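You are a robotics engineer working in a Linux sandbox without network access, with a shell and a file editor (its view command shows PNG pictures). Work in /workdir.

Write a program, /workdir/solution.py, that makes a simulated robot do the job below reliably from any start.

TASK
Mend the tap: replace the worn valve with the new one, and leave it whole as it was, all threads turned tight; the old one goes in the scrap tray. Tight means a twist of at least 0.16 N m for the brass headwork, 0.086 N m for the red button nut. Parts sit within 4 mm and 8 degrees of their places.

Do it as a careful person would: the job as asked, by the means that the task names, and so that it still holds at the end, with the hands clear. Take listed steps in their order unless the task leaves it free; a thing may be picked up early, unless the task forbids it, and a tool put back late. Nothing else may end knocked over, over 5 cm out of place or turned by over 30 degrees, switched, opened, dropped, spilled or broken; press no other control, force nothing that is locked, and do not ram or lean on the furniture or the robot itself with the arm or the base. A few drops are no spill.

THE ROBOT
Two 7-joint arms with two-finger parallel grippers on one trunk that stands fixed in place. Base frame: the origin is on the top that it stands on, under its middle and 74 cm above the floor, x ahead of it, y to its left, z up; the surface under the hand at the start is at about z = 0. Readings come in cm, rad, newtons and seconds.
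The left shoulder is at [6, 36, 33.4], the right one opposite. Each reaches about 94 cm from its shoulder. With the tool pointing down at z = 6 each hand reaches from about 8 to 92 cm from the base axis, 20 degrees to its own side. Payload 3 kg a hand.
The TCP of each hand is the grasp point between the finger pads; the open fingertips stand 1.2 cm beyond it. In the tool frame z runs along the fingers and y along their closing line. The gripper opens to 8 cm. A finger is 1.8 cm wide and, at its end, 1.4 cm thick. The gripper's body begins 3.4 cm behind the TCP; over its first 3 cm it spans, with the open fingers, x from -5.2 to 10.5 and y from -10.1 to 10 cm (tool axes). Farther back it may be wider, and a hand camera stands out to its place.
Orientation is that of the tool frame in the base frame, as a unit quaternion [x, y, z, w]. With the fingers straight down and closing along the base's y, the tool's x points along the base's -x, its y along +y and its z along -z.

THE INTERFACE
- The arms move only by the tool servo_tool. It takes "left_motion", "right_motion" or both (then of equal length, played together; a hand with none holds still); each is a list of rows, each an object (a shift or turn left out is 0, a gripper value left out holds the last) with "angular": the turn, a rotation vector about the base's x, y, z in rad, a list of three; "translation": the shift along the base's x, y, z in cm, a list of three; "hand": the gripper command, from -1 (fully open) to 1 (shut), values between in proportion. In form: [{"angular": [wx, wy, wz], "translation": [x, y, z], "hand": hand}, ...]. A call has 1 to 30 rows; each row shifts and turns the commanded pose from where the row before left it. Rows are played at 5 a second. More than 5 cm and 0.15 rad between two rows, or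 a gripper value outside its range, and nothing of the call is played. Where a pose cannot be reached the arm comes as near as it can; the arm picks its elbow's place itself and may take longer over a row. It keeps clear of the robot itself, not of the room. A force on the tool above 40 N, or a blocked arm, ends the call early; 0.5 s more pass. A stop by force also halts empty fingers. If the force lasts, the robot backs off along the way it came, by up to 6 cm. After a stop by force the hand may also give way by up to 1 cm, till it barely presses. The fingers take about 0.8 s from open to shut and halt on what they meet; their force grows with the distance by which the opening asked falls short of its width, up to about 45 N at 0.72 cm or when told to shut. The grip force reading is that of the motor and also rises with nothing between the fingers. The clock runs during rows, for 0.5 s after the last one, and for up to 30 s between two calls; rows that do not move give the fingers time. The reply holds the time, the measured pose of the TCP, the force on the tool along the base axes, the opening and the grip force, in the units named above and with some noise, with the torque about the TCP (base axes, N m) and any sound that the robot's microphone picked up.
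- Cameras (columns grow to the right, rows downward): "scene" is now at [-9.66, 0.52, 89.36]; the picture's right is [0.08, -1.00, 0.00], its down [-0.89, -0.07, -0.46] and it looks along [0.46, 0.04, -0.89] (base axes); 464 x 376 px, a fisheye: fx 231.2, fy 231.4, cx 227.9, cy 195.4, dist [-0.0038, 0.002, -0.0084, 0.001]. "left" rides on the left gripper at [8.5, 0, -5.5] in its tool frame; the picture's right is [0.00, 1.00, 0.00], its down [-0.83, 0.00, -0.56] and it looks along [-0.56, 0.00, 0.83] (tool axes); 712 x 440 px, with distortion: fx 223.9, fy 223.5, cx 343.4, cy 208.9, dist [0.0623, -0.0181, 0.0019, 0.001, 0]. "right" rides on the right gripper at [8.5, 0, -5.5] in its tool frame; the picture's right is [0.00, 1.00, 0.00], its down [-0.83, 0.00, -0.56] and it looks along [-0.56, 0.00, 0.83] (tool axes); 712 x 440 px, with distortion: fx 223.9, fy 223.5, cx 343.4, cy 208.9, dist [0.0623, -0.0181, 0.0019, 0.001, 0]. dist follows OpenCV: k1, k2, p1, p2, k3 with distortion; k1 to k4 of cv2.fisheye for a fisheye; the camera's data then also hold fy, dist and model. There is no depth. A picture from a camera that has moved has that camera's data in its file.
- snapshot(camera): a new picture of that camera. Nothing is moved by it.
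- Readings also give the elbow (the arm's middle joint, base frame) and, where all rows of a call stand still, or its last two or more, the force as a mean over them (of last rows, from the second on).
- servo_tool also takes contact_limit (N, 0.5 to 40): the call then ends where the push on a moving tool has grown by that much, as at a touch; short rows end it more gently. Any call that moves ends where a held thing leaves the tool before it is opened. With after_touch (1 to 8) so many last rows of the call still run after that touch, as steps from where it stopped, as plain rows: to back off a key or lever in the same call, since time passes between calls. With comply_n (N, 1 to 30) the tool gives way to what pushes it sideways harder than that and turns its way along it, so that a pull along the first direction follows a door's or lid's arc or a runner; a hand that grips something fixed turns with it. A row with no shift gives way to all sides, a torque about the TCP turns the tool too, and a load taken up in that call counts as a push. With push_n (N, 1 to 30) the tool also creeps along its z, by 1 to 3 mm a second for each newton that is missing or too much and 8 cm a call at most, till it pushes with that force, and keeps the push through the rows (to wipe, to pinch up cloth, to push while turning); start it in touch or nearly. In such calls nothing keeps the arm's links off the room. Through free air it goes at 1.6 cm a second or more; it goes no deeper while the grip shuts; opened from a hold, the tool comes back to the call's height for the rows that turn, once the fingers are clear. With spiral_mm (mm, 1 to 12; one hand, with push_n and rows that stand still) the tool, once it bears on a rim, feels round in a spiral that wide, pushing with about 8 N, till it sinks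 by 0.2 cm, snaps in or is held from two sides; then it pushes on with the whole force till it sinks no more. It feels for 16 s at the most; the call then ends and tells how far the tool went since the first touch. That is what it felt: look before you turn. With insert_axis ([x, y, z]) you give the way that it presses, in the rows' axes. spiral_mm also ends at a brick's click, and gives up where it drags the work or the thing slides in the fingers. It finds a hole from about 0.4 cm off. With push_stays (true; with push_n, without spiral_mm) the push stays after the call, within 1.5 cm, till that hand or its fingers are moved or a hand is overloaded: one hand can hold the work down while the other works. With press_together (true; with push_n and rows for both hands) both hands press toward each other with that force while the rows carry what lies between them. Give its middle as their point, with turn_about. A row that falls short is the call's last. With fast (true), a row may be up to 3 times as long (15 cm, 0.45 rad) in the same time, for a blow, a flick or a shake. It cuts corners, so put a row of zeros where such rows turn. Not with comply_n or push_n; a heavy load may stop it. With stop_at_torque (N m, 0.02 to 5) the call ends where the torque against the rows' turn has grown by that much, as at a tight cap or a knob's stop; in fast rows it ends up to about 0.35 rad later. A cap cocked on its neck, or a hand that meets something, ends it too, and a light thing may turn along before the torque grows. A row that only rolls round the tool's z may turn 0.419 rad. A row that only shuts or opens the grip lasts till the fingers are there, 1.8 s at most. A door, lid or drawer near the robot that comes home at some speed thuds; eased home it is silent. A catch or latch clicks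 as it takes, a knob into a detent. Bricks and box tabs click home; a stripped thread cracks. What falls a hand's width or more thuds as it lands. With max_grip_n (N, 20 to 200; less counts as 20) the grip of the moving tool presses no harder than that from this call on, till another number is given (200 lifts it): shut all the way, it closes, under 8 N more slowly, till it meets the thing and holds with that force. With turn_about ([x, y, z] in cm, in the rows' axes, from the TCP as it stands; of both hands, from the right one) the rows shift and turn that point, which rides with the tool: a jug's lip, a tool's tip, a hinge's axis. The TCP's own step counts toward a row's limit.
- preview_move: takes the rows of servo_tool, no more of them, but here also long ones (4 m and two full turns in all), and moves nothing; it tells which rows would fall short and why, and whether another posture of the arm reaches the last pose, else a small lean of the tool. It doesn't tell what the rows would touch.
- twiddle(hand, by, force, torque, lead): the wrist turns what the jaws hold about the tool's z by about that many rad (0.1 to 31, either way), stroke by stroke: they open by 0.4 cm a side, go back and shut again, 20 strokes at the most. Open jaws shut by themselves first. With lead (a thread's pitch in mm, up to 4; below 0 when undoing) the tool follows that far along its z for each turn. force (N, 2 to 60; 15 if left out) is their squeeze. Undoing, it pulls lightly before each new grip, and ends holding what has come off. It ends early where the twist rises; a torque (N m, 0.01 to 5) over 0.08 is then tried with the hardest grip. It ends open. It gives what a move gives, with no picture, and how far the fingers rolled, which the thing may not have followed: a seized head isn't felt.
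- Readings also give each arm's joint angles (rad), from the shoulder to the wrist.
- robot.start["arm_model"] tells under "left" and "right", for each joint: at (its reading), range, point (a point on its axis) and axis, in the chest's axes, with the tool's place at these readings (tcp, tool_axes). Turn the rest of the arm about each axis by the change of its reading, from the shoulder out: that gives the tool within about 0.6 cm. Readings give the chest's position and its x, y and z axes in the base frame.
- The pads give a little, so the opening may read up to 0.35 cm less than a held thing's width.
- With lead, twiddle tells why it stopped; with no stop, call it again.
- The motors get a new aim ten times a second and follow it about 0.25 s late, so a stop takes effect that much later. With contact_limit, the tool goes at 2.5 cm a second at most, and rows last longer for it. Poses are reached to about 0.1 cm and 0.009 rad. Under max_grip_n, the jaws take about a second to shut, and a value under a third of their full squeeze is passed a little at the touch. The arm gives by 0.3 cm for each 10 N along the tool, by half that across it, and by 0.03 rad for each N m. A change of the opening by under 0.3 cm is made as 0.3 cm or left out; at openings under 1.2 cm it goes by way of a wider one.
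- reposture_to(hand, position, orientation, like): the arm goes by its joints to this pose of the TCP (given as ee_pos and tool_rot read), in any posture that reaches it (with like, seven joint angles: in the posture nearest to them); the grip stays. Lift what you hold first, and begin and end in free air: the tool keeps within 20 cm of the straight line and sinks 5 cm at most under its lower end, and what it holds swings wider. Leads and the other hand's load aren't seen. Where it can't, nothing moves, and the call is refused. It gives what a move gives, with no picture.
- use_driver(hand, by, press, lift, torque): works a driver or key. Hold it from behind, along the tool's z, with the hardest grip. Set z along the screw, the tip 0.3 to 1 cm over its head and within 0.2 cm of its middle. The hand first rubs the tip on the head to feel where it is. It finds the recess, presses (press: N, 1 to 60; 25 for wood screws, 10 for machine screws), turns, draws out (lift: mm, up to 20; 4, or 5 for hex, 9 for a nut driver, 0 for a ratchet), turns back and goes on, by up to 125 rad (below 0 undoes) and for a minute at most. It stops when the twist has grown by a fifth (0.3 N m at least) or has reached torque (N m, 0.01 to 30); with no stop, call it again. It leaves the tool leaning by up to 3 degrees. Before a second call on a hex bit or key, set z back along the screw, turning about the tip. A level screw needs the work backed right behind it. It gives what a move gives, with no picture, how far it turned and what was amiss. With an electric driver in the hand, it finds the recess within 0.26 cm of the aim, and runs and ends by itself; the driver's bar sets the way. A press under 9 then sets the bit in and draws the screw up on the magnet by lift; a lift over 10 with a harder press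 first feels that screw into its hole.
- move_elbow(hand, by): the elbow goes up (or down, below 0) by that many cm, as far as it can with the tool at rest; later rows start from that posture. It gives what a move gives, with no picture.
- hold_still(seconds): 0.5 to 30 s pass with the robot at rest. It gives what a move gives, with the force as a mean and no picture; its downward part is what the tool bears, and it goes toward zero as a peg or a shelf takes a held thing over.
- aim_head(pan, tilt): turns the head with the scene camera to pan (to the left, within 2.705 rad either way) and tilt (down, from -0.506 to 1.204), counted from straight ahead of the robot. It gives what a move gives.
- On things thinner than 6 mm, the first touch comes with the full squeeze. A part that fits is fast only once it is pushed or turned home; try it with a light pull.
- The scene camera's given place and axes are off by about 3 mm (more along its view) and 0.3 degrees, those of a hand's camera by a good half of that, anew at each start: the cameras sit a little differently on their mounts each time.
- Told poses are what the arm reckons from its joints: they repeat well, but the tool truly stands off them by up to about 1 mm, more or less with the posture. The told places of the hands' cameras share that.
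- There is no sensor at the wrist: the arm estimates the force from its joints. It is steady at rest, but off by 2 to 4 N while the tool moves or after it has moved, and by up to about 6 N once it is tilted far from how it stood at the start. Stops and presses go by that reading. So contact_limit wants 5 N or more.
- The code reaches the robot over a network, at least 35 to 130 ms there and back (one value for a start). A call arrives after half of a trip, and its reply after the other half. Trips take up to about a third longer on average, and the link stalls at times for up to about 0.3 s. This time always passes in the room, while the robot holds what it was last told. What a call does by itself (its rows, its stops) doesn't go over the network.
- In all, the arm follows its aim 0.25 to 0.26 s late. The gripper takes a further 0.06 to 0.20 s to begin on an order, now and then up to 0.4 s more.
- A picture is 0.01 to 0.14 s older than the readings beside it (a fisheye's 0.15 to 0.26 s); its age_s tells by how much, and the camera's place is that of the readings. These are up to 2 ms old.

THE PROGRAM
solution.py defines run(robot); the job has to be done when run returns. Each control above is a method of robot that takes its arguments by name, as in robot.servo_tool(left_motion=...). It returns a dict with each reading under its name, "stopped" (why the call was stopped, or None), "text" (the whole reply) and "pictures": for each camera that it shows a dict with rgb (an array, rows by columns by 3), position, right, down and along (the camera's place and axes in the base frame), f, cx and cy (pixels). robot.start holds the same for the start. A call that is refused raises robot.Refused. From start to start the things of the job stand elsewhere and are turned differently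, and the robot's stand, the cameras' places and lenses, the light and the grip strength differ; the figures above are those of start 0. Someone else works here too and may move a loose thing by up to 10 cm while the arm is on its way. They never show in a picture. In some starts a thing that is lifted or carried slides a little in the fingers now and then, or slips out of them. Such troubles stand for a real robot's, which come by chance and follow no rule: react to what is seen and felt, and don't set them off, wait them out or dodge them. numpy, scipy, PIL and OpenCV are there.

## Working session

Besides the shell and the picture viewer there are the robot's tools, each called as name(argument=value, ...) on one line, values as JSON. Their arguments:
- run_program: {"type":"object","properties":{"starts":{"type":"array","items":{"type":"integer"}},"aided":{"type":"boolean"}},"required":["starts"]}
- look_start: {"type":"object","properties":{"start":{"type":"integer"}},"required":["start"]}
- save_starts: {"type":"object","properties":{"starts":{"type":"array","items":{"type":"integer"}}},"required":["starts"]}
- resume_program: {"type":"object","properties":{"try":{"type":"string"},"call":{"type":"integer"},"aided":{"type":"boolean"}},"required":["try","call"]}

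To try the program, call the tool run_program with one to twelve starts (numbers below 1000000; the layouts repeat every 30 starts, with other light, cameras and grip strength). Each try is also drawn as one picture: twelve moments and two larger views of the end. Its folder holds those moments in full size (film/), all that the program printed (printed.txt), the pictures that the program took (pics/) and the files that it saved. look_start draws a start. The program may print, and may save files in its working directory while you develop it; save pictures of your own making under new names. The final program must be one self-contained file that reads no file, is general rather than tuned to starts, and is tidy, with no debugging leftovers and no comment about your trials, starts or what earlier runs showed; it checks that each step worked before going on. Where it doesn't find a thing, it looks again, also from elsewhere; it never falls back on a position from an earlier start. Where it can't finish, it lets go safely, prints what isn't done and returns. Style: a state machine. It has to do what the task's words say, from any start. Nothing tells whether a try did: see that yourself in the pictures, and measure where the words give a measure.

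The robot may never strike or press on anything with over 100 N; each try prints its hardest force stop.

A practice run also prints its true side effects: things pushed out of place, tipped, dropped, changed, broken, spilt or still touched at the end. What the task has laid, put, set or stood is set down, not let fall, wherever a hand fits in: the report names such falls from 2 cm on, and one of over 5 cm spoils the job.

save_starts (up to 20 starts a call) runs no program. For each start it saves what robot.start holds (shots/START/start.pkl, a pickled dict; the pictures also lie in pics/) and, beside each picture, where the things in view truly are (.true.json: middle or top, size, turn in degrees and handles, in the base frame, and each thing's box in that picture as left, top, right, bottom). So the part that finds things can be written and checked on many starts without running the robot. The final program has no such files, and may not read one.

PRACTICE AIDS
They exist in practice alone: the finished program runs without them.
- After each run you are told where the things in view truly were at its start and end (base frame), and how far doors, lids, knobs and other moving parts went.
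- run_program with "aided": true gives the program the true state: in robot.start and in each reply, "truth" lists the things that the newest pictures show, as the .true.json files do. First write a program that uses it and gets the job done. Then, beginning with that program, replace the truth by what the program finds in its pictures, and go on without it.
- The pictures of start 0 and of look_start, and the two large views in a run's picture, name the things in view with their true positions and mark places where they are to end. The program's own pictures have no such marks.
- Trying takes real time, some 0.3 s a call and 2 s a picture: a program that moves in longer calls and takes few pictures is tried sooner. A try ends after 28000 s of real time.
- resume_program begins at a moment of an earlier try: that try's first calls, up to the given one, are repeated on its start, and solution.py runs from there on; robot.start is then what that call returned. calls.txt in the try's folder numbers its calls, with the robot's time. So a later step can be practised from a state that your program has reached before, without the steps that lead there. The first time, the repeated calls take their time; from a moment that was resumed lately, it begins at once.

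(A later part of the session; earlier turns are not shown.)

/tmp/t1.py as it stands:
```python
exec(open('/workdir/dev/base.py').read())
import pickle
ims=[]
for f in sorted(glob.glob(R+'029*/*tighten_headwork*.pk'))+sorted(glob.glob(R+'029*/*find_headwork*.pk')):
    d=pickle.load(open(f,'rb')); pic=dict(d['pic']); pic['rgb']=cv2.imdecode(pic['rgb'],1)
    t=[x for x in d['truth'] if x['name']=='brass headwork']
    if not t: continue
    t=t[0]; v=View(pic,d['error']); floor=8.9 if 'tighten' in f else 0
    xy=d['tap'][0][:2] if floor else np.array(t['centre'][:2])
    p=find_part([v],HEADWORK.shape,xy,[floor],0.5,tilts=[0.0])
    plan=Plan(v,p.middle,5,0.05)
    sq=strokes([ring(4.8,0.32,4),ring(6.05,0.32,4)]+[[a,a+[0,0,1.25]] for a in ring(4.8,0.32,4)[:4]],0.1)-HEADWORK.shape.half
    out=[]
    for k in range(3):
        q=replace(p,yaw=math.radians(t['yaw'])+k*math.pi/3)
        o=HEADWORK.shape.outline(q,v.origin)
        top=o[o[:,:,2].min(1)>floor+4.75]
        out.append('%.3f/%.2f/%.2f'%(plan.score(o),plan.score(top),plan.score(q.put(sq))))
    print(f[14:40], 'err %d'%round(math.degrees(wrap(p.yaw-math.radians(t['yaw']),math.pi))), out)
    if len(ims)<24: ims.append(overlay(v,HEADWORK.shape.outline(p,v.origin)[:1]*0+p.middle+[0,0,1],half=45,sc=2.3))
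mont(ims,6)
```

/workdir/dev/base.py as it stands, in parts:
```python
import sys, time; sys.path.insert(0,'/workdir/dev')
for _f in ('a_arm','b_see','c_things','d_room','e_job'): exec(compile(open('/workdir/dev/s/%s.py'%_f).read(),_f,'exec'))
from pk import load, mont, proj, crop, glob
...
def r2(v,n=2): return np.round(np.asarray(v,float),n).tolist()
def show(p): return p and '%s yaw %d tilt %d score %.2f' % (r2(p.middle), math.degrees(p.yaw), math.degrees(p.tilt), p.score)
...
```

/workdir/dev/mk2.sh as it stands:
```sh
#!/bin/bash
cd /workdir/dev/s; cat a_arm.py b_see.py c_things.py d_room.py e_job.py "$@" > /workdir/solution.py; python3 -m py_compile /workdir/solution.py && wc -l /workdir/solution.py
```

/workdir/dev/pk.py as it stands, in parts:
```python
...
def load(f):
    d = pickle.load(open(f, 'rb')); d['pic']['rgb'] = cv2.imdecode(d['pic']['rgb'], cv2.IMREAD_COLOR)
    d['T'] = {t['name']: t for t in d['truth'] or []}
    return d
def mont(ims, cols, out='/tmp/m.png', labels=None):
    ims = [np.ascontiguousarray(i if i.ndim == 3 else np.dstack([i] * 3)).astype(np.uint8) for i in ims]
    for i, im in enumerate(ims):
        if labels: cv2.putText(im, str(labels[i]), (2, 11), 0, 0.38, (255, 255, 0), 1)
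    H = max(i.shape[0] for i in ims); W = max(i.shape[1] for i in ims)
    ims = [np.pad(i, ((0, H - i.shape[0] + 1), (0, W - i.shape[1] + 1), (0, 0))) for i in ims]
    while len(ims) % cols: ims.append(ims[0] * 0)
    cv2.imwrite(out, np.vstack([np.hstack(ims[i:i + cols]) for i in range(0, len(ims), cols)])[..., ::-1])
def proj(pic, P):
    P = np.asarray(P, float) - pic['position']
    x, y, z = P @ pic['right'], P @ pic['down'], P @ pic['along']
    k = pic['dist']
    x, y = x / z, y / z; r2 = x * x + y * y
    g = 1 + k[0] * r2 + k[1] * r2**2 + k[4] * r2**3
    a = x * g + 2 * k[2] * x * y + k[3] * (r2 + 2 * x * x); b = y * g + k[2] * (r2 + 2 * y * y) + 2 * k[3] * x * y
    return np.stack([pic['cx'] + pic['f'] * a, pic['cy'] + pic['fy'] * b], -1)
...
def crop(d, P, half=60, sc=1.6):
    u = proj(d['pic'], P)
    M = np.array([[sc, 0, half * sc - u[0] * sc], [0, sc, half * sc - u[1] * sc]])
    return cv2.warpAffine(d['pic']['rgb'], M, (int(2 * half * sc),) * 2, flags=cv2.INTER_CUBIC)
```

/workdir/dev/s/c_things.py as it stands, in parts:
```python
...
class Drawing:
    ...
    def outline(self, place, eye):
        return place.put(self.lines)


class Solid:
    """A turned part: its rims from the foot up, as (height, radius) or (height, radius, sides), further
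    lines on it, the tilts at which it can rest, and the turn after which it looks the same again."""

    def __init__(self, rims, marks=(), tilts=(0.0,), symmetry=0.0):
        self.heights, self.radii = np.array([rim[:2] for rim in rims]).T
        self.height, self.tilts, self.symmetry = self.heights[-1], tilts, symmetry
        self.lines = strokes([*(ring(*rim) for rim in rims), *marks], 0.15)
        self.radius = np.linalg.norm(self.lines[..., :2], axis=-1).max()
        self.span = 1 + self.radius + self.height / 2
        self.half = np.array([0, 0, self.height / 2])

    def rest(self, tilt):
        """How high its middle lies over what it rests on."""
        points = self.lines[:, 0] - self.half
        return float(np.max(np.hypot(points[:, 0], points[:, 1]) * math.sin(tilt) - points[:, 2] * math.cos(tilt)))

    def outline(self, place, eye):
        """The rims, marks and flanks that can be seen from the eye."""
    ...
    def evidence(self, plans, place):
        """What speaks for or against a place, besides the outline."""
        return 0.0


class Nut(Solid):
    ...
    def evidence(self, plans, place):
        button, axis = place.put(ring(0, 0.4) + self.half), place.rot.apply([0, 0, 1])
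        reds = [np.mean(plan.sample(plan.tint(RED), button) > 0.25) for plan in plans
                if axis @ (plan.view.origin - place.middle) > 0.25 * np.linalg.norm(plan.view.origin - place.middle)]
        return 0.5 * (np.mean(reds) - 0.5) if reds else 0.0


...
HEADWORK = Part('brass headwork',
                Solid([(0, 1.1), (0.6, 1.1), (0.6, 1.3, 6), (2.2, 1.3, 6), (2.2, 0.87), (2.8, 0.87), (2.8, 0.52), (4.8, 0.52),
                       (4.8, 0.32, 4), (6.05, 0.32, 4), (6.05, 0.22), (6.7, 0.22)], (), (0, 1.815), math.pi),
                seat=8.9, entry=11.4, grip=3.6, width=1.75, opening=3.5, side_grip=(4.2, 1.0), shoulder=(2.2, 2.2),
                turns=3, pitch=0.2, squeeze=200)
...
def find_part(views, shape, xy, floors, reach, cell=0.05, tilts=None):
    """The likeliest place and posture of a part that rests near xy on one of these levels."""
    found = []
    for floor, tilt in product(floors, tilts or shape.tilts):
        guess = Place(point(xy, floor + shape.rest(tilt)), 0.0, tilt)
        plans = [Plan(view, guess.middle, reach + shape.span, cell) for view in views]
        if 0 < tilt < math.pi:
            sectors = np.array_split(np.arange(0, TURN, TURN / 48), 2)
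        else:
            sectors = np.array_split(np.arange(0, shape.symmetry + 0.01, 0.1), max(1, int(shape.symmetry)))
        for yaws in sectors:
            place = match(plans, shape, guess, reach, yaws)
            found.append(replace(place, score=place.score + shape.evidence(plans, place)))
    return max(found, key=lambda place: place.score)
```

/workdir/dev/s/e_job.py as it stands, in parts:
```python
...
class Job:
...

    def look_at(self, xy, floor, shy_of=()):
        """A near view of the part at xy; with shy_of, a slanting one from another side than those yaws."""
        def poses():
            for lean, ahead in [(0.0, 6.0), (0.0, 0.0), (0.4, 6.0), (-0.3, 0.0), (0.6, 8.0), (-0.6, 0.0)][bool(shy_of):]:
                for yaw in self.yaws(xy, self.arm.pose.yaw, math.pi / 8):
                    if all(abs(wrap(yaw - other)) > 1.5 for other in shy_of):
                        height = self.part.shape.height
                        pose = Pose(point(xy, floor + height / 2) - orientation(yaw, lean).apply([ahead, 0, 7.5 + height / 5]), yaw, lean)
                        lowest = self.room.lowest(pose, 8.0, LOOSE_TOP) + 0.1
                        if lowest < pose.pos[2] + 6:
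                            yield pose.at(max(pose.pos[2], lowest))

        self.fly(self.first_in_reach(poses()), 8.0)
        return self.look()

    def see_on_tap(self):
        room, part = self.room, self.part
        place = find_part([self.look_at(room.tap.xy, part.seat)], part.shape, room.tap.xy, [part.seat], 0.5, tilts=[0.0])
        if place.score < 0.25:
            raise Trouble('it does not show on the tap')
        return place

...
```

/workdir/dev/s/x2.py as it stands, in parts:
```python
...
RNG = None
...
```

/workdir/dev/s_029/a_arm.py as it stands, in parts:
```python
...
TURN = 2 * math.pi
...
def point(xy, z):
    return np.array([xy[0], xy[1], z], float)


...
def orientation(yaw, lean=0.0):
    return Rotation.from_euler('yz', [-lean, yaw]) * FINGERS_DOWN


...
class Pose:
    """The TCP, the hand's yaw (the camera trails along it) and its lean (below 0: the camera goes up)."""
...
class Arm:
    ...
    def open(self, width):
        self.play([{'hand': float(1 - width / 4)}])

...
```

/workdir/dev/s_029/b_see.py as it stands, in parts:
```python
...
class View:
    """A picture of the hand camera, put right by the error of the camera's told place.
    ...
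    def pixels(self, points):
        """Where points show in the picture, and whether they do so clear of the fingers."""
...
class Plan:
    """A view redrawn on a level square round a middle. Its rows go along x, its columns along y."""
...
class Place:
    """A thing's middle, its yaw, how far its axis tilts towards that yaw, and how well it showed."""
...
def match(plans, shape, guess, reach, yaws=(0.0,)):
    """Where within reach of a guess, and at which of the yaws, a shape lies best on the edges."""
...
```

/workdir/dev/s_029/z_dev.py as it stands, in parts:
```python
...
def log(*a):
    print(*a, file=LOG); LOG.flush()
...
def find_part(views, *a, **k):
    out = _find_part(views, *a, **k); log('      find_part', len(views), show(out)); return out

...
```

```bash
cd /workdir; cat > /tmp/t2.py <<'E'
exec(open('/workdir/dev/base.py').read())
ims=[]
for f in [R+'029_start41/016_tighten_headwork_headwork.pk',R+'029_start59/014_tighten_headwork_headwork.pk',R+'029_start32/015_tighten_headwork_headwork.pk']:
    d=load(f); v=View(d['pic'],d['error']); t=d['T']['brass headwork']; sh=HEADWORK.shape
    guess=Place(point(d['tap'][0],8.9+sh.rest(0)))
    plans=[Plan(v,guess.middle,0.5+sh.span,0.05)]
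    print(t['yaw'], r2(guess.middle))
    ims.append(crop(d,guess.middle+[0,0,1],half=35,sc=4.5))
    for yaws in np.array_split(np.arange(0,math.pi+0.01,0.1),3):
        p=match(plans,sh,guess,0.5,yaws); print(show(p))
        u=proj(d['pic'],guess.middle+[0,0,1]); im=crop(d,guess.middle+[0,0,1],half=35,sc=4.5)
        for a,b in zip(*[x.mean(1) for x in v.pixels(sh.outline(p,v.origin))[:2]]):
            cv2.circle(im,(int((a-u[0]+35)*4.5),int((b-u[1]+35)*4.5)),1,(0,255,0),-1)
        ims.append(im)
mont(ims,4)
E
python3 /tmp/t2.py
```

```text
58.0 [26.79, 22.85, 12.25]
[26.8, 22.82, 12.25] yaw 58 tilt 0 score 0.58
[26.8, 22.82, 12.25] yaw 118 tilt 0 score 0.56
[26.8, 22.82, 12.25] yaw 118 tilt 0 score 0.56
19.0 [36.41, 15.76, 12.25]
[36.44, 15.64, 12.25] yaw 18 tilt 0 score 0.53
[36.44, 15.64, 12.25] yaw 79 tilt 0 score 0.53
[36.42, 15.63, 12.25] yaw 138 tilt 0 score 0.49
-120.0 [24.31, 9.29, 12.25]
[24.3, 9.28, 12.25] yaw 60 tilt 0 score 0.53
[24.3, 9.28, 12.25] yaw 60 tilt 0 score 0.53
[24.34, 9.26, 12.25] yaw 180 tilt 0 score 0.49
```

View /tmp/m.png

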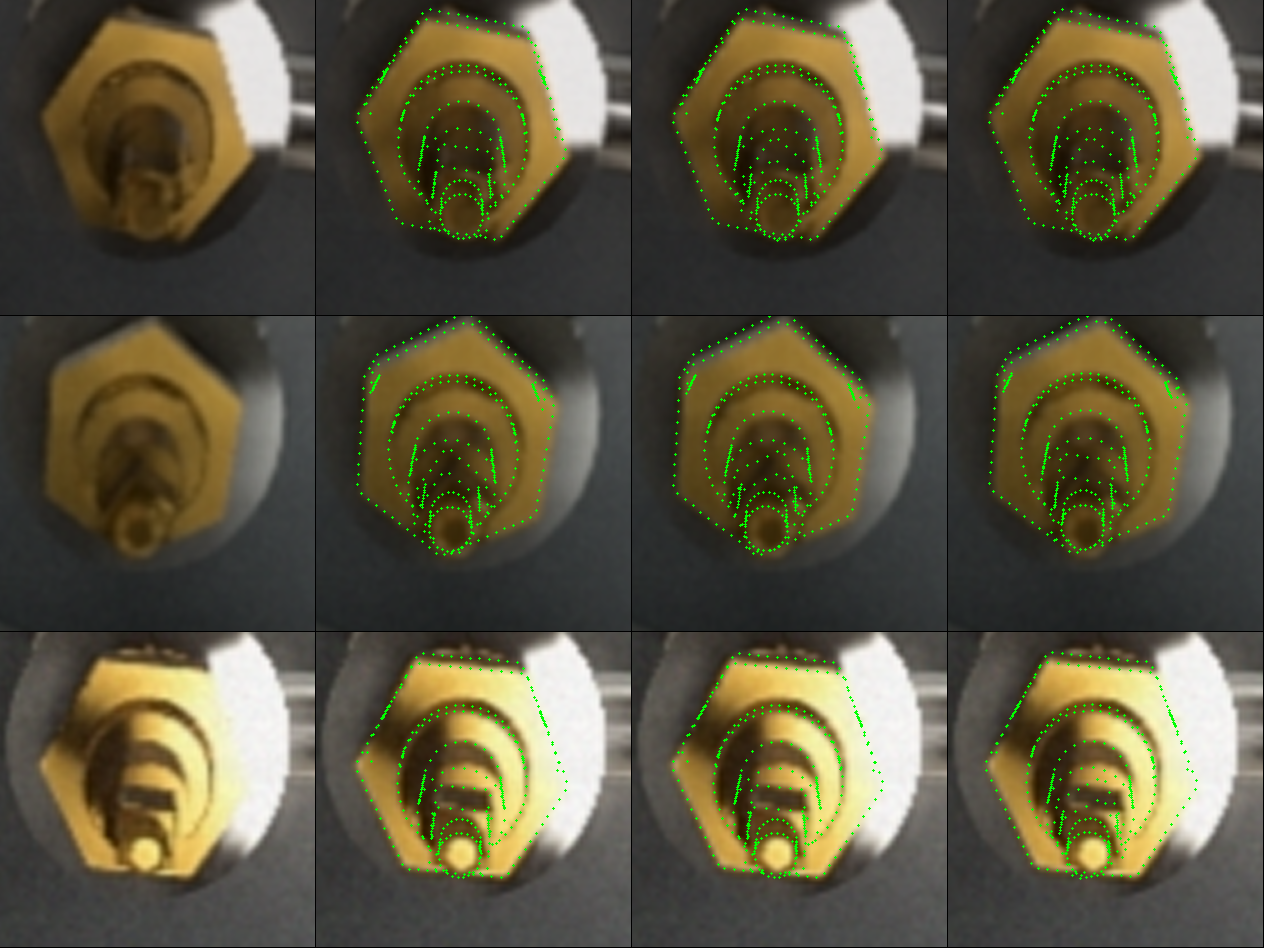

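```bash
cd /workdir; cat > dev/ed.py <<'E'
def sub(f, a, b):
    f='/workdir/dev/s/'+{'A':'a_arm','B':'b_see','C':'c_things','D':'d_room','J':'e_job','Z':'z_dev'}.get(f,f)+'.py'
    s=open(f).read(); assert s.count(a)==1, (f, a, s.count(a)); open(f,'w').write(s.replace(a,b))
E
python3 - <<'E'
exec(open('/workdir/dev/ed.py').read())
sub('C','''        if 0 < tilt < math.pi:
            sectors = np.array_split(np.arange(0, TURN, TURN / 48), 2)
        else:
            sectors = np.array_split(np.arange(0, shape.symmetry + 0.01, 0.1), max(1, int(shape.symmetry)))
        for yaws in sectors:
            place = match(plans, shape, guess, reach, yaws)
            found.append(replace(place, score=place.score + shape.evidence(plans, place)))
''','''        if 0 < tilt < math.pi:
            places = [match(plans, shape, guess, reach, yaws) for yaws in np.arange(0, TURN, TURN / 48).reshape(2, -1)]
        else:
            place = match(plans, shape, guess, reach, np.arange(0, shape.symmetry + 0.01, 0.1))
            places = [place, *(match(plans, shape, place, cell, [place.yaw + turn]) for turn in shape.twins)]
        found += [replace(place, score=place.score + shape.evidence(plans, place)) for place in places]
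''')
sub('C','''    lines on it, the tilts at which it can rest, and the turn after which it looks the same again."""

    def __init__(self, rims, marks=(), tilts=(0.0,), symmetry=0.0):''','''    lines on it, the tilts at which it can rest, the turn after which it looks the same again, and the
    turns after which it nearly does."""

    def __init__(self, rims, marks=(), tilts=(0.0,), symmetry=0.0, twins=()):''')
sub('C','self.height, self.tilts, self.symmetry = self.heights[-1], tilts, symmetry','self.height, self.tilts, self.symmetry, self.twins = self.heights[-1], tilts, symmetry, twins')
sub('C',"(), (0, 1.815), math.pi),","(), (0, 1.815), math.pi, (TURN / 6, TURN / 3)),")
E
python3 /tmp/t1.py | cut -c1-34 | awk '{print $3}' | tr '\n' ' '; dev/mk2.sh z_dev.py x2.py
```

```text
0 0 -1 -1 61 -1 1 0 0 -1 2 1 1 0 0 0 0 -1 0 1 1 0 1 1 -1 1 1424 /workdir/solution.py
```

```bash
cd /workdir; python3 /tmp/t1.py | sed -n 4,7p; sed -i 's/for f in \[R.*/for f in [R+"029_start36\/015_tighten_headwork_headwork.pk"]:/' /tmp/t2.py; python3 /tmp/t2.py
```

```text
029_start35/016_tighten_he err -1 ['0.564/0.35/0.21', '0.519/0.21/0.11', '0.517/0.20/0.03']
029_start36/015_tighten_he err 61 ['0.551/0.24/0.17', '0.568/0.29/0.16', '0.548/0.24/0.07']
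029_start36/016_tighten_he err -1 ['0.594/0.35/0.33', '0.567/0.27/0.10', '0.549/0.23/-0.02']
029_start41/016_tighten_he err 1 ['0.583/0.36/0.28', '0.556/0.28/0.12', '0.541/0.24/0.08']
157.0 [18.68, 15.91, 12.25]
[18.68, 15.76, 12.25] yaw 37 tilt 0 score 0.57
[18.7, 15.77, 12.25] yaw 96 tilt 0 score 0.55
[18.69, 15.8, 12.25] yaw 156 tilt 0 score 0.57
```

```bash
cd /workdir; python3 - <<'E'
exec(open('/workdir/dev/ed.py').read())
sub('J','''    def look_at(self, xy, floor, shy_of=()):
        """A near view of the part at xy; with shy_of, a slanting one from another side than those yaws."""
        def poses():
''','''    def look_at(self, xy, floor, shy_of=(), away=8.0):
        """A near view of the part at xy; with shy_of, a slanting one from another side than those yaws."""
        middle = point(xy, floor + self.part.shape.height / 2)

        def poses():
''')
sub('J','''                        height = self.part.shape.height
                        pose = Pose(point(xy, floor + height / 2) - orientation(yaw, lean).apply([ahead, 0, 7.5 + height / 5]), yaw, lean)
''','''                        pose = Pose(middle - orientation(yaw, lean).apply([ahead, 0, away]), yaw, lean)
''')
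sub('J','''        place = find_part([self.look_at(room.tap.xy, part.seat)], part.shape, room.tap.xy, [part.seat], 0.5, tilts=[0.0])
''','''        view = self.look_at(room.tap.xy, part.seat, away=4.0)
        place = find_part([view], part.shape, room.tap.xy, [part.seat], 0.5, tilts=[0.0])
''')
E
cat >> dev/s/x2.py <<'E'
_th = Job.tighten_headwork
def th(s):
    out = _th(s); k = int(RNG.integers(0, 3)); s.square_yaw += k * math.pi / 3; log('   INJECTED square error', k * 60); return out
Job.tighten_headwork = th
E
dev/mk2.sh z_dev.py x2.py
```

```text
1430 /workdir/solution.py
```

run_program(starts=[31,34,37,38,42,47], aided=true)

```text
start 31: the program ran to its end; ended at 623 s after 548 calls; force stops 1, the hardest at 47 N; side effects: none; picture: runs/030_start31/film.png
truly, at the start (base frame, cm): pillar tap middle [20.0, 13.1, 4.8], turned -103.0 degrees; bell cover middle [21.5, 12.8, 11.0], turned -103.0 degrees; cross handle middle [21.5, 12.8, 14.4], turned -103.0 degrees; scrap top [24.5, -15.2, 0.4], turned -86.0 degrees; tap leaflet middle [42.0, 52.0, 13.3], turned -90.0 degrees; orange t-shirt middle [54.3, 13.9, 3.6], its own corners (two of the hem, then the upper outer ends) [[46.4, 13.5, 0.5], [53.6, 14.3, 0.5], [59.2, 4.1, 0.5], [48.8, 21.6, 0.5]], the middle of its top edge [62.7, 11.6, 0.9], 21% lying open; white washing tub middle [54.0, 13.0, 4.5], turned -90.0 degrees; spares board middle [22.0, 37.0, 0.5], turned -90.0 degrees
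truly, at the end (base frame, cm): pillar tap middle [20.0, 13.1, 4.8], turned -103.0 degrees; bell cover middle [34.7, -13.3, 2.1], turned -132.0 degrees; black spindle collar middle [41.3, -3.0, 0.6], turned -143.0 degrees; cross handle middle [35.9, -10.6, 0.7], turned -47.0 degrees; brass headwork middle [40.1, -8.0, 1.3], turned -116.0 degrees; red button nut middle [31.5, 1.7, 0.6], turned -93.0 degrees; worn valve middle [21.5, 12.8, 9.8], turned -103.0 degrees; scrap top [24.5, -15.2, 0.4], turned -86.0 degrees; tap leaflet middle [42.0, 52.0, 13.3], turned -90.0 degrees; scrap tray middle [24.5, -15.2, 1.3], turned -86.0 degrees
cross handle: injected drop
cross handle: looking for it
spindle collar: injected drop
spindle collar: looking for it
bell cover: injected drop
brass headwork: injected drop
brass headwork: looking for it
brass headwork: it is nowhere to be seen
brass headwork: looking for it
brass headwork: it is nowhere to be seen
Not done: the worn valve is not in the scrap tray, the new valve is not fitted, the brass headwork is not fitted, the bell cover is not fitted, the spindle collar is not fitted, the cross handle is not fitted, the red button nut is not fitted

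start 34: the program ran to its end; ended at 283 s after 864 calls; force stops 1, the hardest at 93 N; side effects: none; picture: runs/030_start34/film.png
truly, at the start (base frame, cm): pillar tap middle [29.4, 15.2, 4.8], turned -114.0 degrees; bell cover middle [30.8, 14.6, 11.0], turned -114.0 degrees; black spindle collar middle [30.8, 14.6, 13.1], turned -114.0 degrees; cross handle middle [30.8, 14.6, 14.4], turned -114.0 degrees; red button nut middle [30.8, 14.6, 15.6], turned -114.0 degrees; scrap top [23.7, -16.5, 0.4], turned -78.0 degrees; tap leaflet middle [43.1, 52.2, 13.3], turned -87.0 degrees; orange t-shirt middle [54.3, 13.9, 3.6], its own corners (two of the hem, then the upper outer ends) [[46.4, 13.5, 0.5], [53.6, 14.3, 0.5], [59.2, 4.1, 0.5], [48.8, 21.6, 0.5]], the middle of its top edge [62.7, 11.6, 0.9], 21% lying open; white washing tub middle [54.0, 13.0, 4.5], turned -90.0 degrees
truly, at the end (base frame, cm): pillar tap middle [29.4, 15.2, 4.8], turned -114.0 degrees; bell cover middle [30.8, 14.6, 11.0], turned -114.0 degrees; cross handle middle [44.0, -5.8, 0.7], turned 9.0 degrees; scrap top [23.7, -16.5, 0.4], turned -78.0 degrees; white washing tub middle [54.0, 13.0, 4.5], turned -90.0 degrees; orange t-shirt middle [54.3, 13.9, 3.6], its own corners (two of the hem, then the upper outer ends) [[46.4, 13.5, 0.5], [53.6, 14.3, 0.5], [59.2, 4.1, 0.5], [48.8, 21.6, 0.5]], the middle of its top edge [62.7, 11.6, 0.9], 21% lying open; scrap tray middle [23.7, -16.5, 1.3], turned -78.0 degrees; tap leaflet middle [43.1, 52.2, 13.3], turned -87.0 degrees
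cross handle: injected drop
cross handle: looking for it
spindle collar: it is not on the tap
spindle collar: looking for it
spindle collar: stopped in row 2 (right hand): the arm was blocked (forearm on something outside); the commanded pose is now the measured one
spindle collar: -1.0025 is not a number from -1 to 1
spindle collar: -1.0025 is not a number from -1 to 1
spindle collar: -1.0025 is not a number from -1 to 1
spindle collar: -1.0025 is not a number from -1 to 1
spindle collar: -1.0025 is not a number from -1 to 1
spindle collar: -1.0025 is not a number from -1 to 1
spindle collar: -1.0025 is not a number from -1 to 1
spindle collar: -1.0025 is not a number from -1 to 1
spindle collar: -1.0025 is not a number from -1 to 1
spindle collar: -1.0025 is not a number from -1 to 1
Not done: the worn valve is not in the scrap tray, the new valve is not fitted, the brass headwork is not fitted, the bell cover is not fitted, the spindle collar is not fitted, the cross handle is not fitted, the red button nut is not fitted

start 37: the program ran to its end; ended at 493 s after 358 calls; force stops 0; side effects: tp valve old was dropped, not set down; picture: runs/030_start37/film.png
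truly, at the start (base frame, cm): pillar tap middle [21.9, 17.0, 4.8], turned -138.0 degrees; new valve middle [22.4, 36.5, 2.6], turned -86.0 degrees; bell cover middle [22.9, 15.9, 11.0], turned -138.0 degrees; cross handle middle [22.9, 15.9, 14.4], turned -138.0 degrees; scrap top [24.3, -15.3, 0.4], turned -73.0 degrees; tap leaflet middle [42.1, 54.0, 13.3], turned -90.0 degrees; orange t-shirt middle [54.3, 13.9, 3.6], its own corners (two of the hem, then the upper outer ends) [[46.4, 13.5, 0.5], [53.6, 14.3, 0.5], [59.2, 4.1, 0.5], [48.8, 21.6, 0.5]], the middle of its top edge [62.7, 11.6, 0.9], 21% lying open; white washing tub middle [54.0, 13.0, 4.5], turned -90.0 degrees
truly, at the end (base frame, cm): 
cross handle: injected drop
spindle collar: injected drop
spindle collar: looking for it
bell cover: injected drop
bell cover: looking for it
brass headwork: injected drop
worn valve: injected drop
worn valve: looking for it
worn valve: the hand cannot get there
worn valve: -1.0025 is not a number from -1 to 1
worn valve: -1.0025 is not a number from -1 to 1
worn valve: -1.0025 is not a number from -1 to 1
worn valve: -1.0025 is not a number from -1 to 1
worn valve: -1.0025 is not a number from -1 to 1
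worn valve: -1.0025 is not a number from -1 to 1
worn valve: -1.0025 is not a number from -1 to 1
worn valve: -1.0025 is not a number from -1 to 1
worn valve: -1.0025 is not a number from -1 to 1
worn valve: -1.0025 is not a number from -1 to 1
Not done: the worn valve is not in the scrap tray, the new valve is not fitted, the brass headwork is not fitted, the bell cover is not fitted, the spindle collar is not fitted, the cross handle is not fitted, the red button nut is not fitted

start 38: the program ran to its end; ended at 643 s after 482 calls; force stops 1, the hardest at 102 N; side effects: none; picture: runs/030_start38/film.png
truly, at the start (base frame, cm): pillar tap middle [26.3, 15.8, 4.8], turned -54.0 degrees; new valve middle [27.0, 42.0, 2.6], turned -90.0 degrees; bell cover middle [27.5, 16.7, 11.0], turned -54.0 degrees; black spindle collar middle [27.5, 16.7, 13.1], turned -54.0 degrees; cross handle middle [27.5, 16.7, 14.4], turned -54.0 degrees; red button nut middle [27.5, 16.7, 15.6], turned -54.0 degrees; scrap top [28.1, -14.1, 0.4], turned -78.0 degrees; tap leaflet middle [49.3, 58.7, 13.3], turned -89.0 degrees; orange t-shirt middle [59.3, 18.9, 3.6], its own corners (two of the hem, then the upper outer ends) [[51.4, 18.5, 0.5], [58.6, 19.3, 0.5], [64.2, 9.1, 0.5], [53.8, 26.6, 0.5]], the middle of its top edge [67.7, 16.6, 0.9], 21% lying open; white washing tub middle [59.0, 18.0, 4.5], turned -90.0 degrees
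truly, at the end (base frame, cm): pillar tap middle [26.3, 15.8, 4.8], turned -54.0 degrees; new valve middle [27.0, 42.0, 2.6], turned -90.0 degrees; bell cover middle [24.3, -1.9, 1.5], turned 138.0 degrees; black spindle collar middle [33.9, 0.9, 0.6], turned -168.0 degrees; cross handle middle [49.9, -14.8, 0.7], turned 74.0 degrees; brass headwork middle [29.6, -1.5, 1.3], turned 140.0 degrees; red button nut middle [35.5, 5.9, 0.6], turned -34.0 degrees; worn valve middle [27.5, 16.7, 9.8], turned -54.0 degrees; scrap top [27.6, -16.8, 0.4], turned -90.0 degrees; scrap tray middle [27.6, -16.8, 1.3], turned -90.0 degrees; tap leaflet middle [49.3, 58.7, 13.3], turned -89.0 degrees
cross handle: injected drop
cross handle: looking for it
spindle collar: injected drop
spindle collar: looking for it
bell cover: injected drop
bell cover: looking for it
brass headwork: injected drop
brass headwork: looking for it
brass headwork: it is nowhere to be seen
brass headwork: looking for it
brass headwork: it is nowhere to be seen
Not done: the worn valve is not in the scrap tray, the new valve is not fitted, the brass headwork is not fitted, the bell cover is not fitted, the spindle collar is not fitted, the cross handle is not fitted, the red button nut is not fitted

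start 42: the program ran to its end; ended at 601 s after 715 calls; force stops 1, the hardest at 80 N; side effects: none; picture: runs/030_start42/film.png
truly, at the start (base frame, cm): pillar tap middle [18.8, 9.5, 4.8], turned -70.0 degrees; bell cover middle [20.2, 10.0, 11.0], turned -70.0 degrees; cross handle middle [20.2, 10.0, 14.4], turned -70.0 degrees; scrap top [26.1, -14.9, 0.4], turned -88.0 degrees; tap leaflet middle [44.2, 53.4, 13.3], turned -87.0 degrees; orange t-shirt middle [54.3, 13.9, 3.6], its own corners (two of the hem, then the upper outer ends) [[46.4, 13.5, 0.5], [53.6, 14.3, 0.5], [59.2, 4.1, 0.5], [48.8, 21.6, 0.5]], the middle of its top edge [62.7, 11.6, 0.9], 21% lying open; white washing tub middle [54.0, 13.0, 4.5], turned -90.0 degrees; spares board middle [22.0, 37.0, 0.5], turned -90.0 degrees
truly, at the end (base frame, cm): pillar tap middle [18.8, 9.5, 4.8], turned -70.0 degrees; bell cover middle [35.7, -13.3, 1.5], turned -107.0 degrees; black spindle collar middle [56.6, -18.1, 1.0], turned 156.0 degrees; cross handle middle [28.1, 18.9, 0.7], turned -81.0 degrees; brass headwork middle [30.0, -7.5, 2.5], turned -107.0 degrees; red button nut middle [28.3, -2.0, 0.6], turned 30.0 degrees; scrap top [25.7, -15.0, 0.4], turned -87.0 degrees; scrap tray middle [25.7, -15.0, 1.3], turned -87.0 degrees; tap leaflet middle [44.2, 53.4, 13.3], turned -87.0 degrees
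cross handle: injected drop
spindle collar: injected drop
spindle collar: looking for it
bell cover: injected drop
bell cover: looking for it
brass headwork: injected drop
brass headwork: looking for it
brass headwork: it is nowhere to be seen
brass headwork: looking for it
brass headwork: it is nowhere to be seen
Not done: the worn valve is not in the scrap tray, the new valve is not fitted, the brass headwork is not fitted, the bell cover is not fitted, the spindle collar is not fitted, the cross handle is not fitted, the red button nut is not fitted

start 47: the program ran to its end; ended at 745 s after 646 calls; force stops 0; side effects: none; picture: runs/030_start47/film.png
truly, at the start (base frame, cm): pillar tap middle [31.6, 15.3, 4.8], turned -87.0 degrees; new valve middle [22.0, 32.0, 2.6], turned -90.0 degrees; bell cover middle [33.1, 15.3, 11.0], turned -87.0 degrees; black spindle collar middle [33.1, 15.3, 13.1], turned -87.0 degrees; cross handle middle [33.1, 15.3, 14.4], turned -87.0 degrees; red button nut middle [33.1, 15.3, 15.6], turned -87.0 degrees; scrap top [27.0, -22.9, 0.4], turned -92.0 degrees; tap leaflet middle [43.8, 47.9, 13.3], turned -90.0 degrees; orange t-shirt middle [54.3, 8.9, 3.6], its own corners (two of the hem, then the upper outer ends) [[46.4, 8.5, 0.5], [53.6, 9.3, 0.5], [59.2, -0.9, 0.5], [48.8, 16.6, 0.5]], the middle of its top edge [62.7, 6.6, 0.9], 21% lying open; white washing tub middle [54.0, 8.0, 4.5], turned -90.0 degrees
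truly, at the end (base frame, cm): pillar tap middle [31.6, 15.3, 4.8], turned -87.0 degrees; new valve middle [22.0, 32.0, 2.6], turned -90.0 degrees; bell cover middle [14.5, -14.6, 2.0], turned 69.0 degrees; black spindle collar middle [27.6, -4.6, 0.6], turned -59.0 degrees; cross handle middle [34.0, 4.6, 0.7], turned -70.0 degrees; brass headwork middle [36.1, -21.6, 1.3], turned 178.0 degrees; red button nut middle [31.1, 1.3, 0.6], turned 17.0 degrees; worn valve middle [33.1, 15.3, 9.8], turned -87.0 degrees; scrap top [27.0, -23.2, 0.4], turned -92.0 degrees; scrap tray middle [27.0, -23.2, 1.3], turned -92.0 degrees; tap leaflet middle [43.8, 47.9, 13.3], turned -90.0 degrees
cross handle: injected drop
cross handle: looking for it
spindle collar: injected drop
spindle collar: looking for it
bell cover: injected drop
bell cover: looking for it
brass headwork: injected drop
brass headwork: looking for it
brass headwork: it is nowhere to be seen
brass headwork: looking for it
brass headwork: it is nowhere to be seen
Not done: the worn valve is not in the scrap tray, the new valve is not fitted, the brass headwork is not fitted, the bell cover is not fitted, the spindle collar is not fitted, the cross handle is not fitted, the red button nut is not fitted
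```

```bash
cd /workdir; cat > dev/lg.sh <<'E'
#!/bin/bash
# top-level log of a run between two sim times
awk -v a=${2:-0} -v b=${3:-9999} '/^ *[0-9]+\.[0-9] [A-Z]/{t=$1} t>=a&&t<=b&&!/^      /{print}' /workdir/runs/$1/log.txt | sed 's/ previews.*//' | cut -c1-${4:-170}
E
cat > dev/lc.sh <<'E'
#!/bin/bash
# all lines of a run's log between two sim times
awk -v a=$2 -v b=$3 '/^ *[0-9]+\.[0-9] [A-Z]/{t=$1} /^      \. /{t=$2} t>=a&&t<=b&&!/centre/{print}' /workdir/runs/$1/log.txt | sed 's/ previews.*//; s/^      //; s/ T -\?[0-9.]* / /' | cut -c1-${4:-200}
E
chmod +x dev/lg.sh dev/lc.sh; grep -n "blocked\|passed its limit" runs/030*/log.txt | grep -v TROUBLE | cut -c1-250; dev/lg.sh 030_start34 120 | grep -v "RECOVER\|-1.0025" | head -50
```

```text
runs/030_start31/log.txt:425:      .  444.3 servo 17 [-1.0]  [59.45, -3.99, 23.05] F [1.3, 0.0, 1.8] T 0.01 w 8.0 q [-0.3, 0.5, 1.0, 1.9, -0.6, 1.0, -2.5] stopped in row 17 (right hand): the force on the tool passed its limit at 47 N (the readin
runs/030_start34/log.txt:155:      .  182.5 servo 10 [-1.0]  [40.22, -34.59, 1.27] F [0.3, 0.9, 1.8] T 0.13 w 8.01 q [0.2, 0.5, -0.3, 2.4, -2.5, -0.3, -1.0] stopped in row 8 (right hand): the force on the tool passed its limit at 93 N (the reading
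runs/030_start34/log.txt:227:      .  226.5 servo 7 [-1.0]  [58.92, -9.72, 1.52] F [0.3, -0.6, -0.1] T 0.17 w 8.01 q [0.4, 0.9, -0.1, 1.5, -2.5, -0.6, 1.8] stopped in row 7 (right hand): the arm was blocked (hand on something outside); the comman
runs/030_start34/log.txt:251:      .  275.2 servo 4   [58.46, -9.75, 2.36] F [0.0, 0.6, 1.2] T 0.09 w 8.01 q [0.3, 0.9, 0.0, 1.5, -2.7, -0.6, 1.9] stopped in row 2 (right hand): the arm was blocked (forearm on something outside); the com
runs/030_start38/log.txt:681:      .  638.6 servo 14 [-1.0]  [69.79, 0.92, 13.56] F [-4.3, -2.2, 2.1] T 0.02 w 7.96 q [-2.0, -1.1, 2.1, 1.3, 0.9, 1.2, 0.1] stopped in row 14 (right hand): the force on the tool passed its limit at 102 N (the readi
runs/030_start42/log.txt:413:      .  445.9 servo 25   [13.48, -56.31, -0.92] F [1.6, 2.1, -0.3] T -0.06 w 7.42 q [-2.3, -1.3, 2.2, 2.8, 1.6, 1.2, -1.5] stopped in row 6 (right hand): the force on the tool passed its limit at 80 N (the reading
 137.5 TAKE cross handle
   first_in_reach [25.46, 11.8, 18.35] yaw 3.62 lean 0.00
   see_on_tap [30.88, 14.58, 14.35] yaw 66 tilt 0 score 0.62 | true [30.8, 14.6, 14.4] yaw -113.0 tilt 0
   feel foot-seat -0.08
 153.1 SET_DOWN cross handle
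   first_in_reach [36.65, -12.4, 1.38] yaw 3.52 lean 0.00
   INJECTED DROP cross handle [36.51, -11.76, 10.49] lean -0.87
   TROUBLE in set_down : injected drop
 166.4 FIND cross handle
   first_in_reach [30.87, -13.92, 8.65] yaw 3.52 lean 0.00
   examine [36.4, -11.7] -> None | true [44.0, -5.8, 0.7] yaw 9.0 tilt 0
   first_in_reach [32.17, -6.82, 9.05] yaw 0.60 lean 0.00
   TROUBLE in examine : stopped in row 8 (right hand): the force on the tool passed its limit at 93 N (the readings are from after the stop); the commanded pose is now th
   first_in_reach [21.52, -21.45, 9.05] yaw 3.09 lean 0.00
   examine [27.5, -21.7] -> None | true [44.0, -5.8, 0.7] yaw 9.0 tilt 0
   first_in_reach [16.5, -11.2, 9.05] yaw 3.09 lean 0.00
   first_in_reach [20.59, -10.47, 9.05] yaw 1.52 lean 0.00
   TROUBLE in first_in_reach : the hand cannot get there
   examine [22.5, -11.5] -> None | true [44.0, -5.8, 0.7] yaw 9.0 tilt 0
   first_in_reach [44.15, -3.35, 12.79] yaw 1.52 lean 0.40
   examine [44.0, -5.8] -> [44.06, -5.85, 0.65] yaw 8 tilt 0 score 0.54 | true [44.0, -5.8, 0.7] yaw 9.0 tilt 0
 203.0 TAKE spindle collar
   feel foot-seat None
   TROUBLE in take : it is not on the tap
 213.3 FIND spindle collar
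   first_in_reach [45.49, 18.65, 12.88] yaw 0.60 lean 0.00
   TROUBLE in examine : stopped in row 7 (right hand): the arm was blocked (hand on something outside); the commanded pose is now the measured one
   TROUBLE in first_in_reach : the hand cannot get there
   TROUBLE in examine : the hand cannot get there
   TROUBLE in first_in_reach : the hand cannot get there
   TROUBLE in examine : the hand cannot get there
   TROUBLE in first_in_reach : the hand cannot get there
   TROUBLE in examine : the hand cannot get there
   TROUBLE in first_in_reach : the hand cannot get there
   TROUBLE in examine : the hand cannot get there
   TROUBLE in first_in_reach : the hand cannot get there
   TROUBLE in examine : the hand cannot get there
   TROUBLE in first_in_reach : the hand cannot get there
   TROUBLE in examine : the hand cannot get there
   TROUBLE in first_in_reach : the hand cannot get there
   TROUBLE in examine : the hand cannot get there
   TROUBLE in first_in_reach : the hand cannot get there
   TROUBLE in examine : the hand cannot get there
   TROUBLE in first_in_reach : the hand cannot get there
   TROUBLE in examine : the hand cannot get there
   TROUBLE in first_in_reach : the hand cannot get there
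   TROUBLE in examine : the hand cannot get there
   TROUBLE in first_in_reach : the hand cannot get there
   TROUBLE in examine : the hand cannot get there
   TROUBLE in find : stopped in row 2 (right hand): the arm was blocked (forearm on something outside); the commanded pose is now the measured one
```

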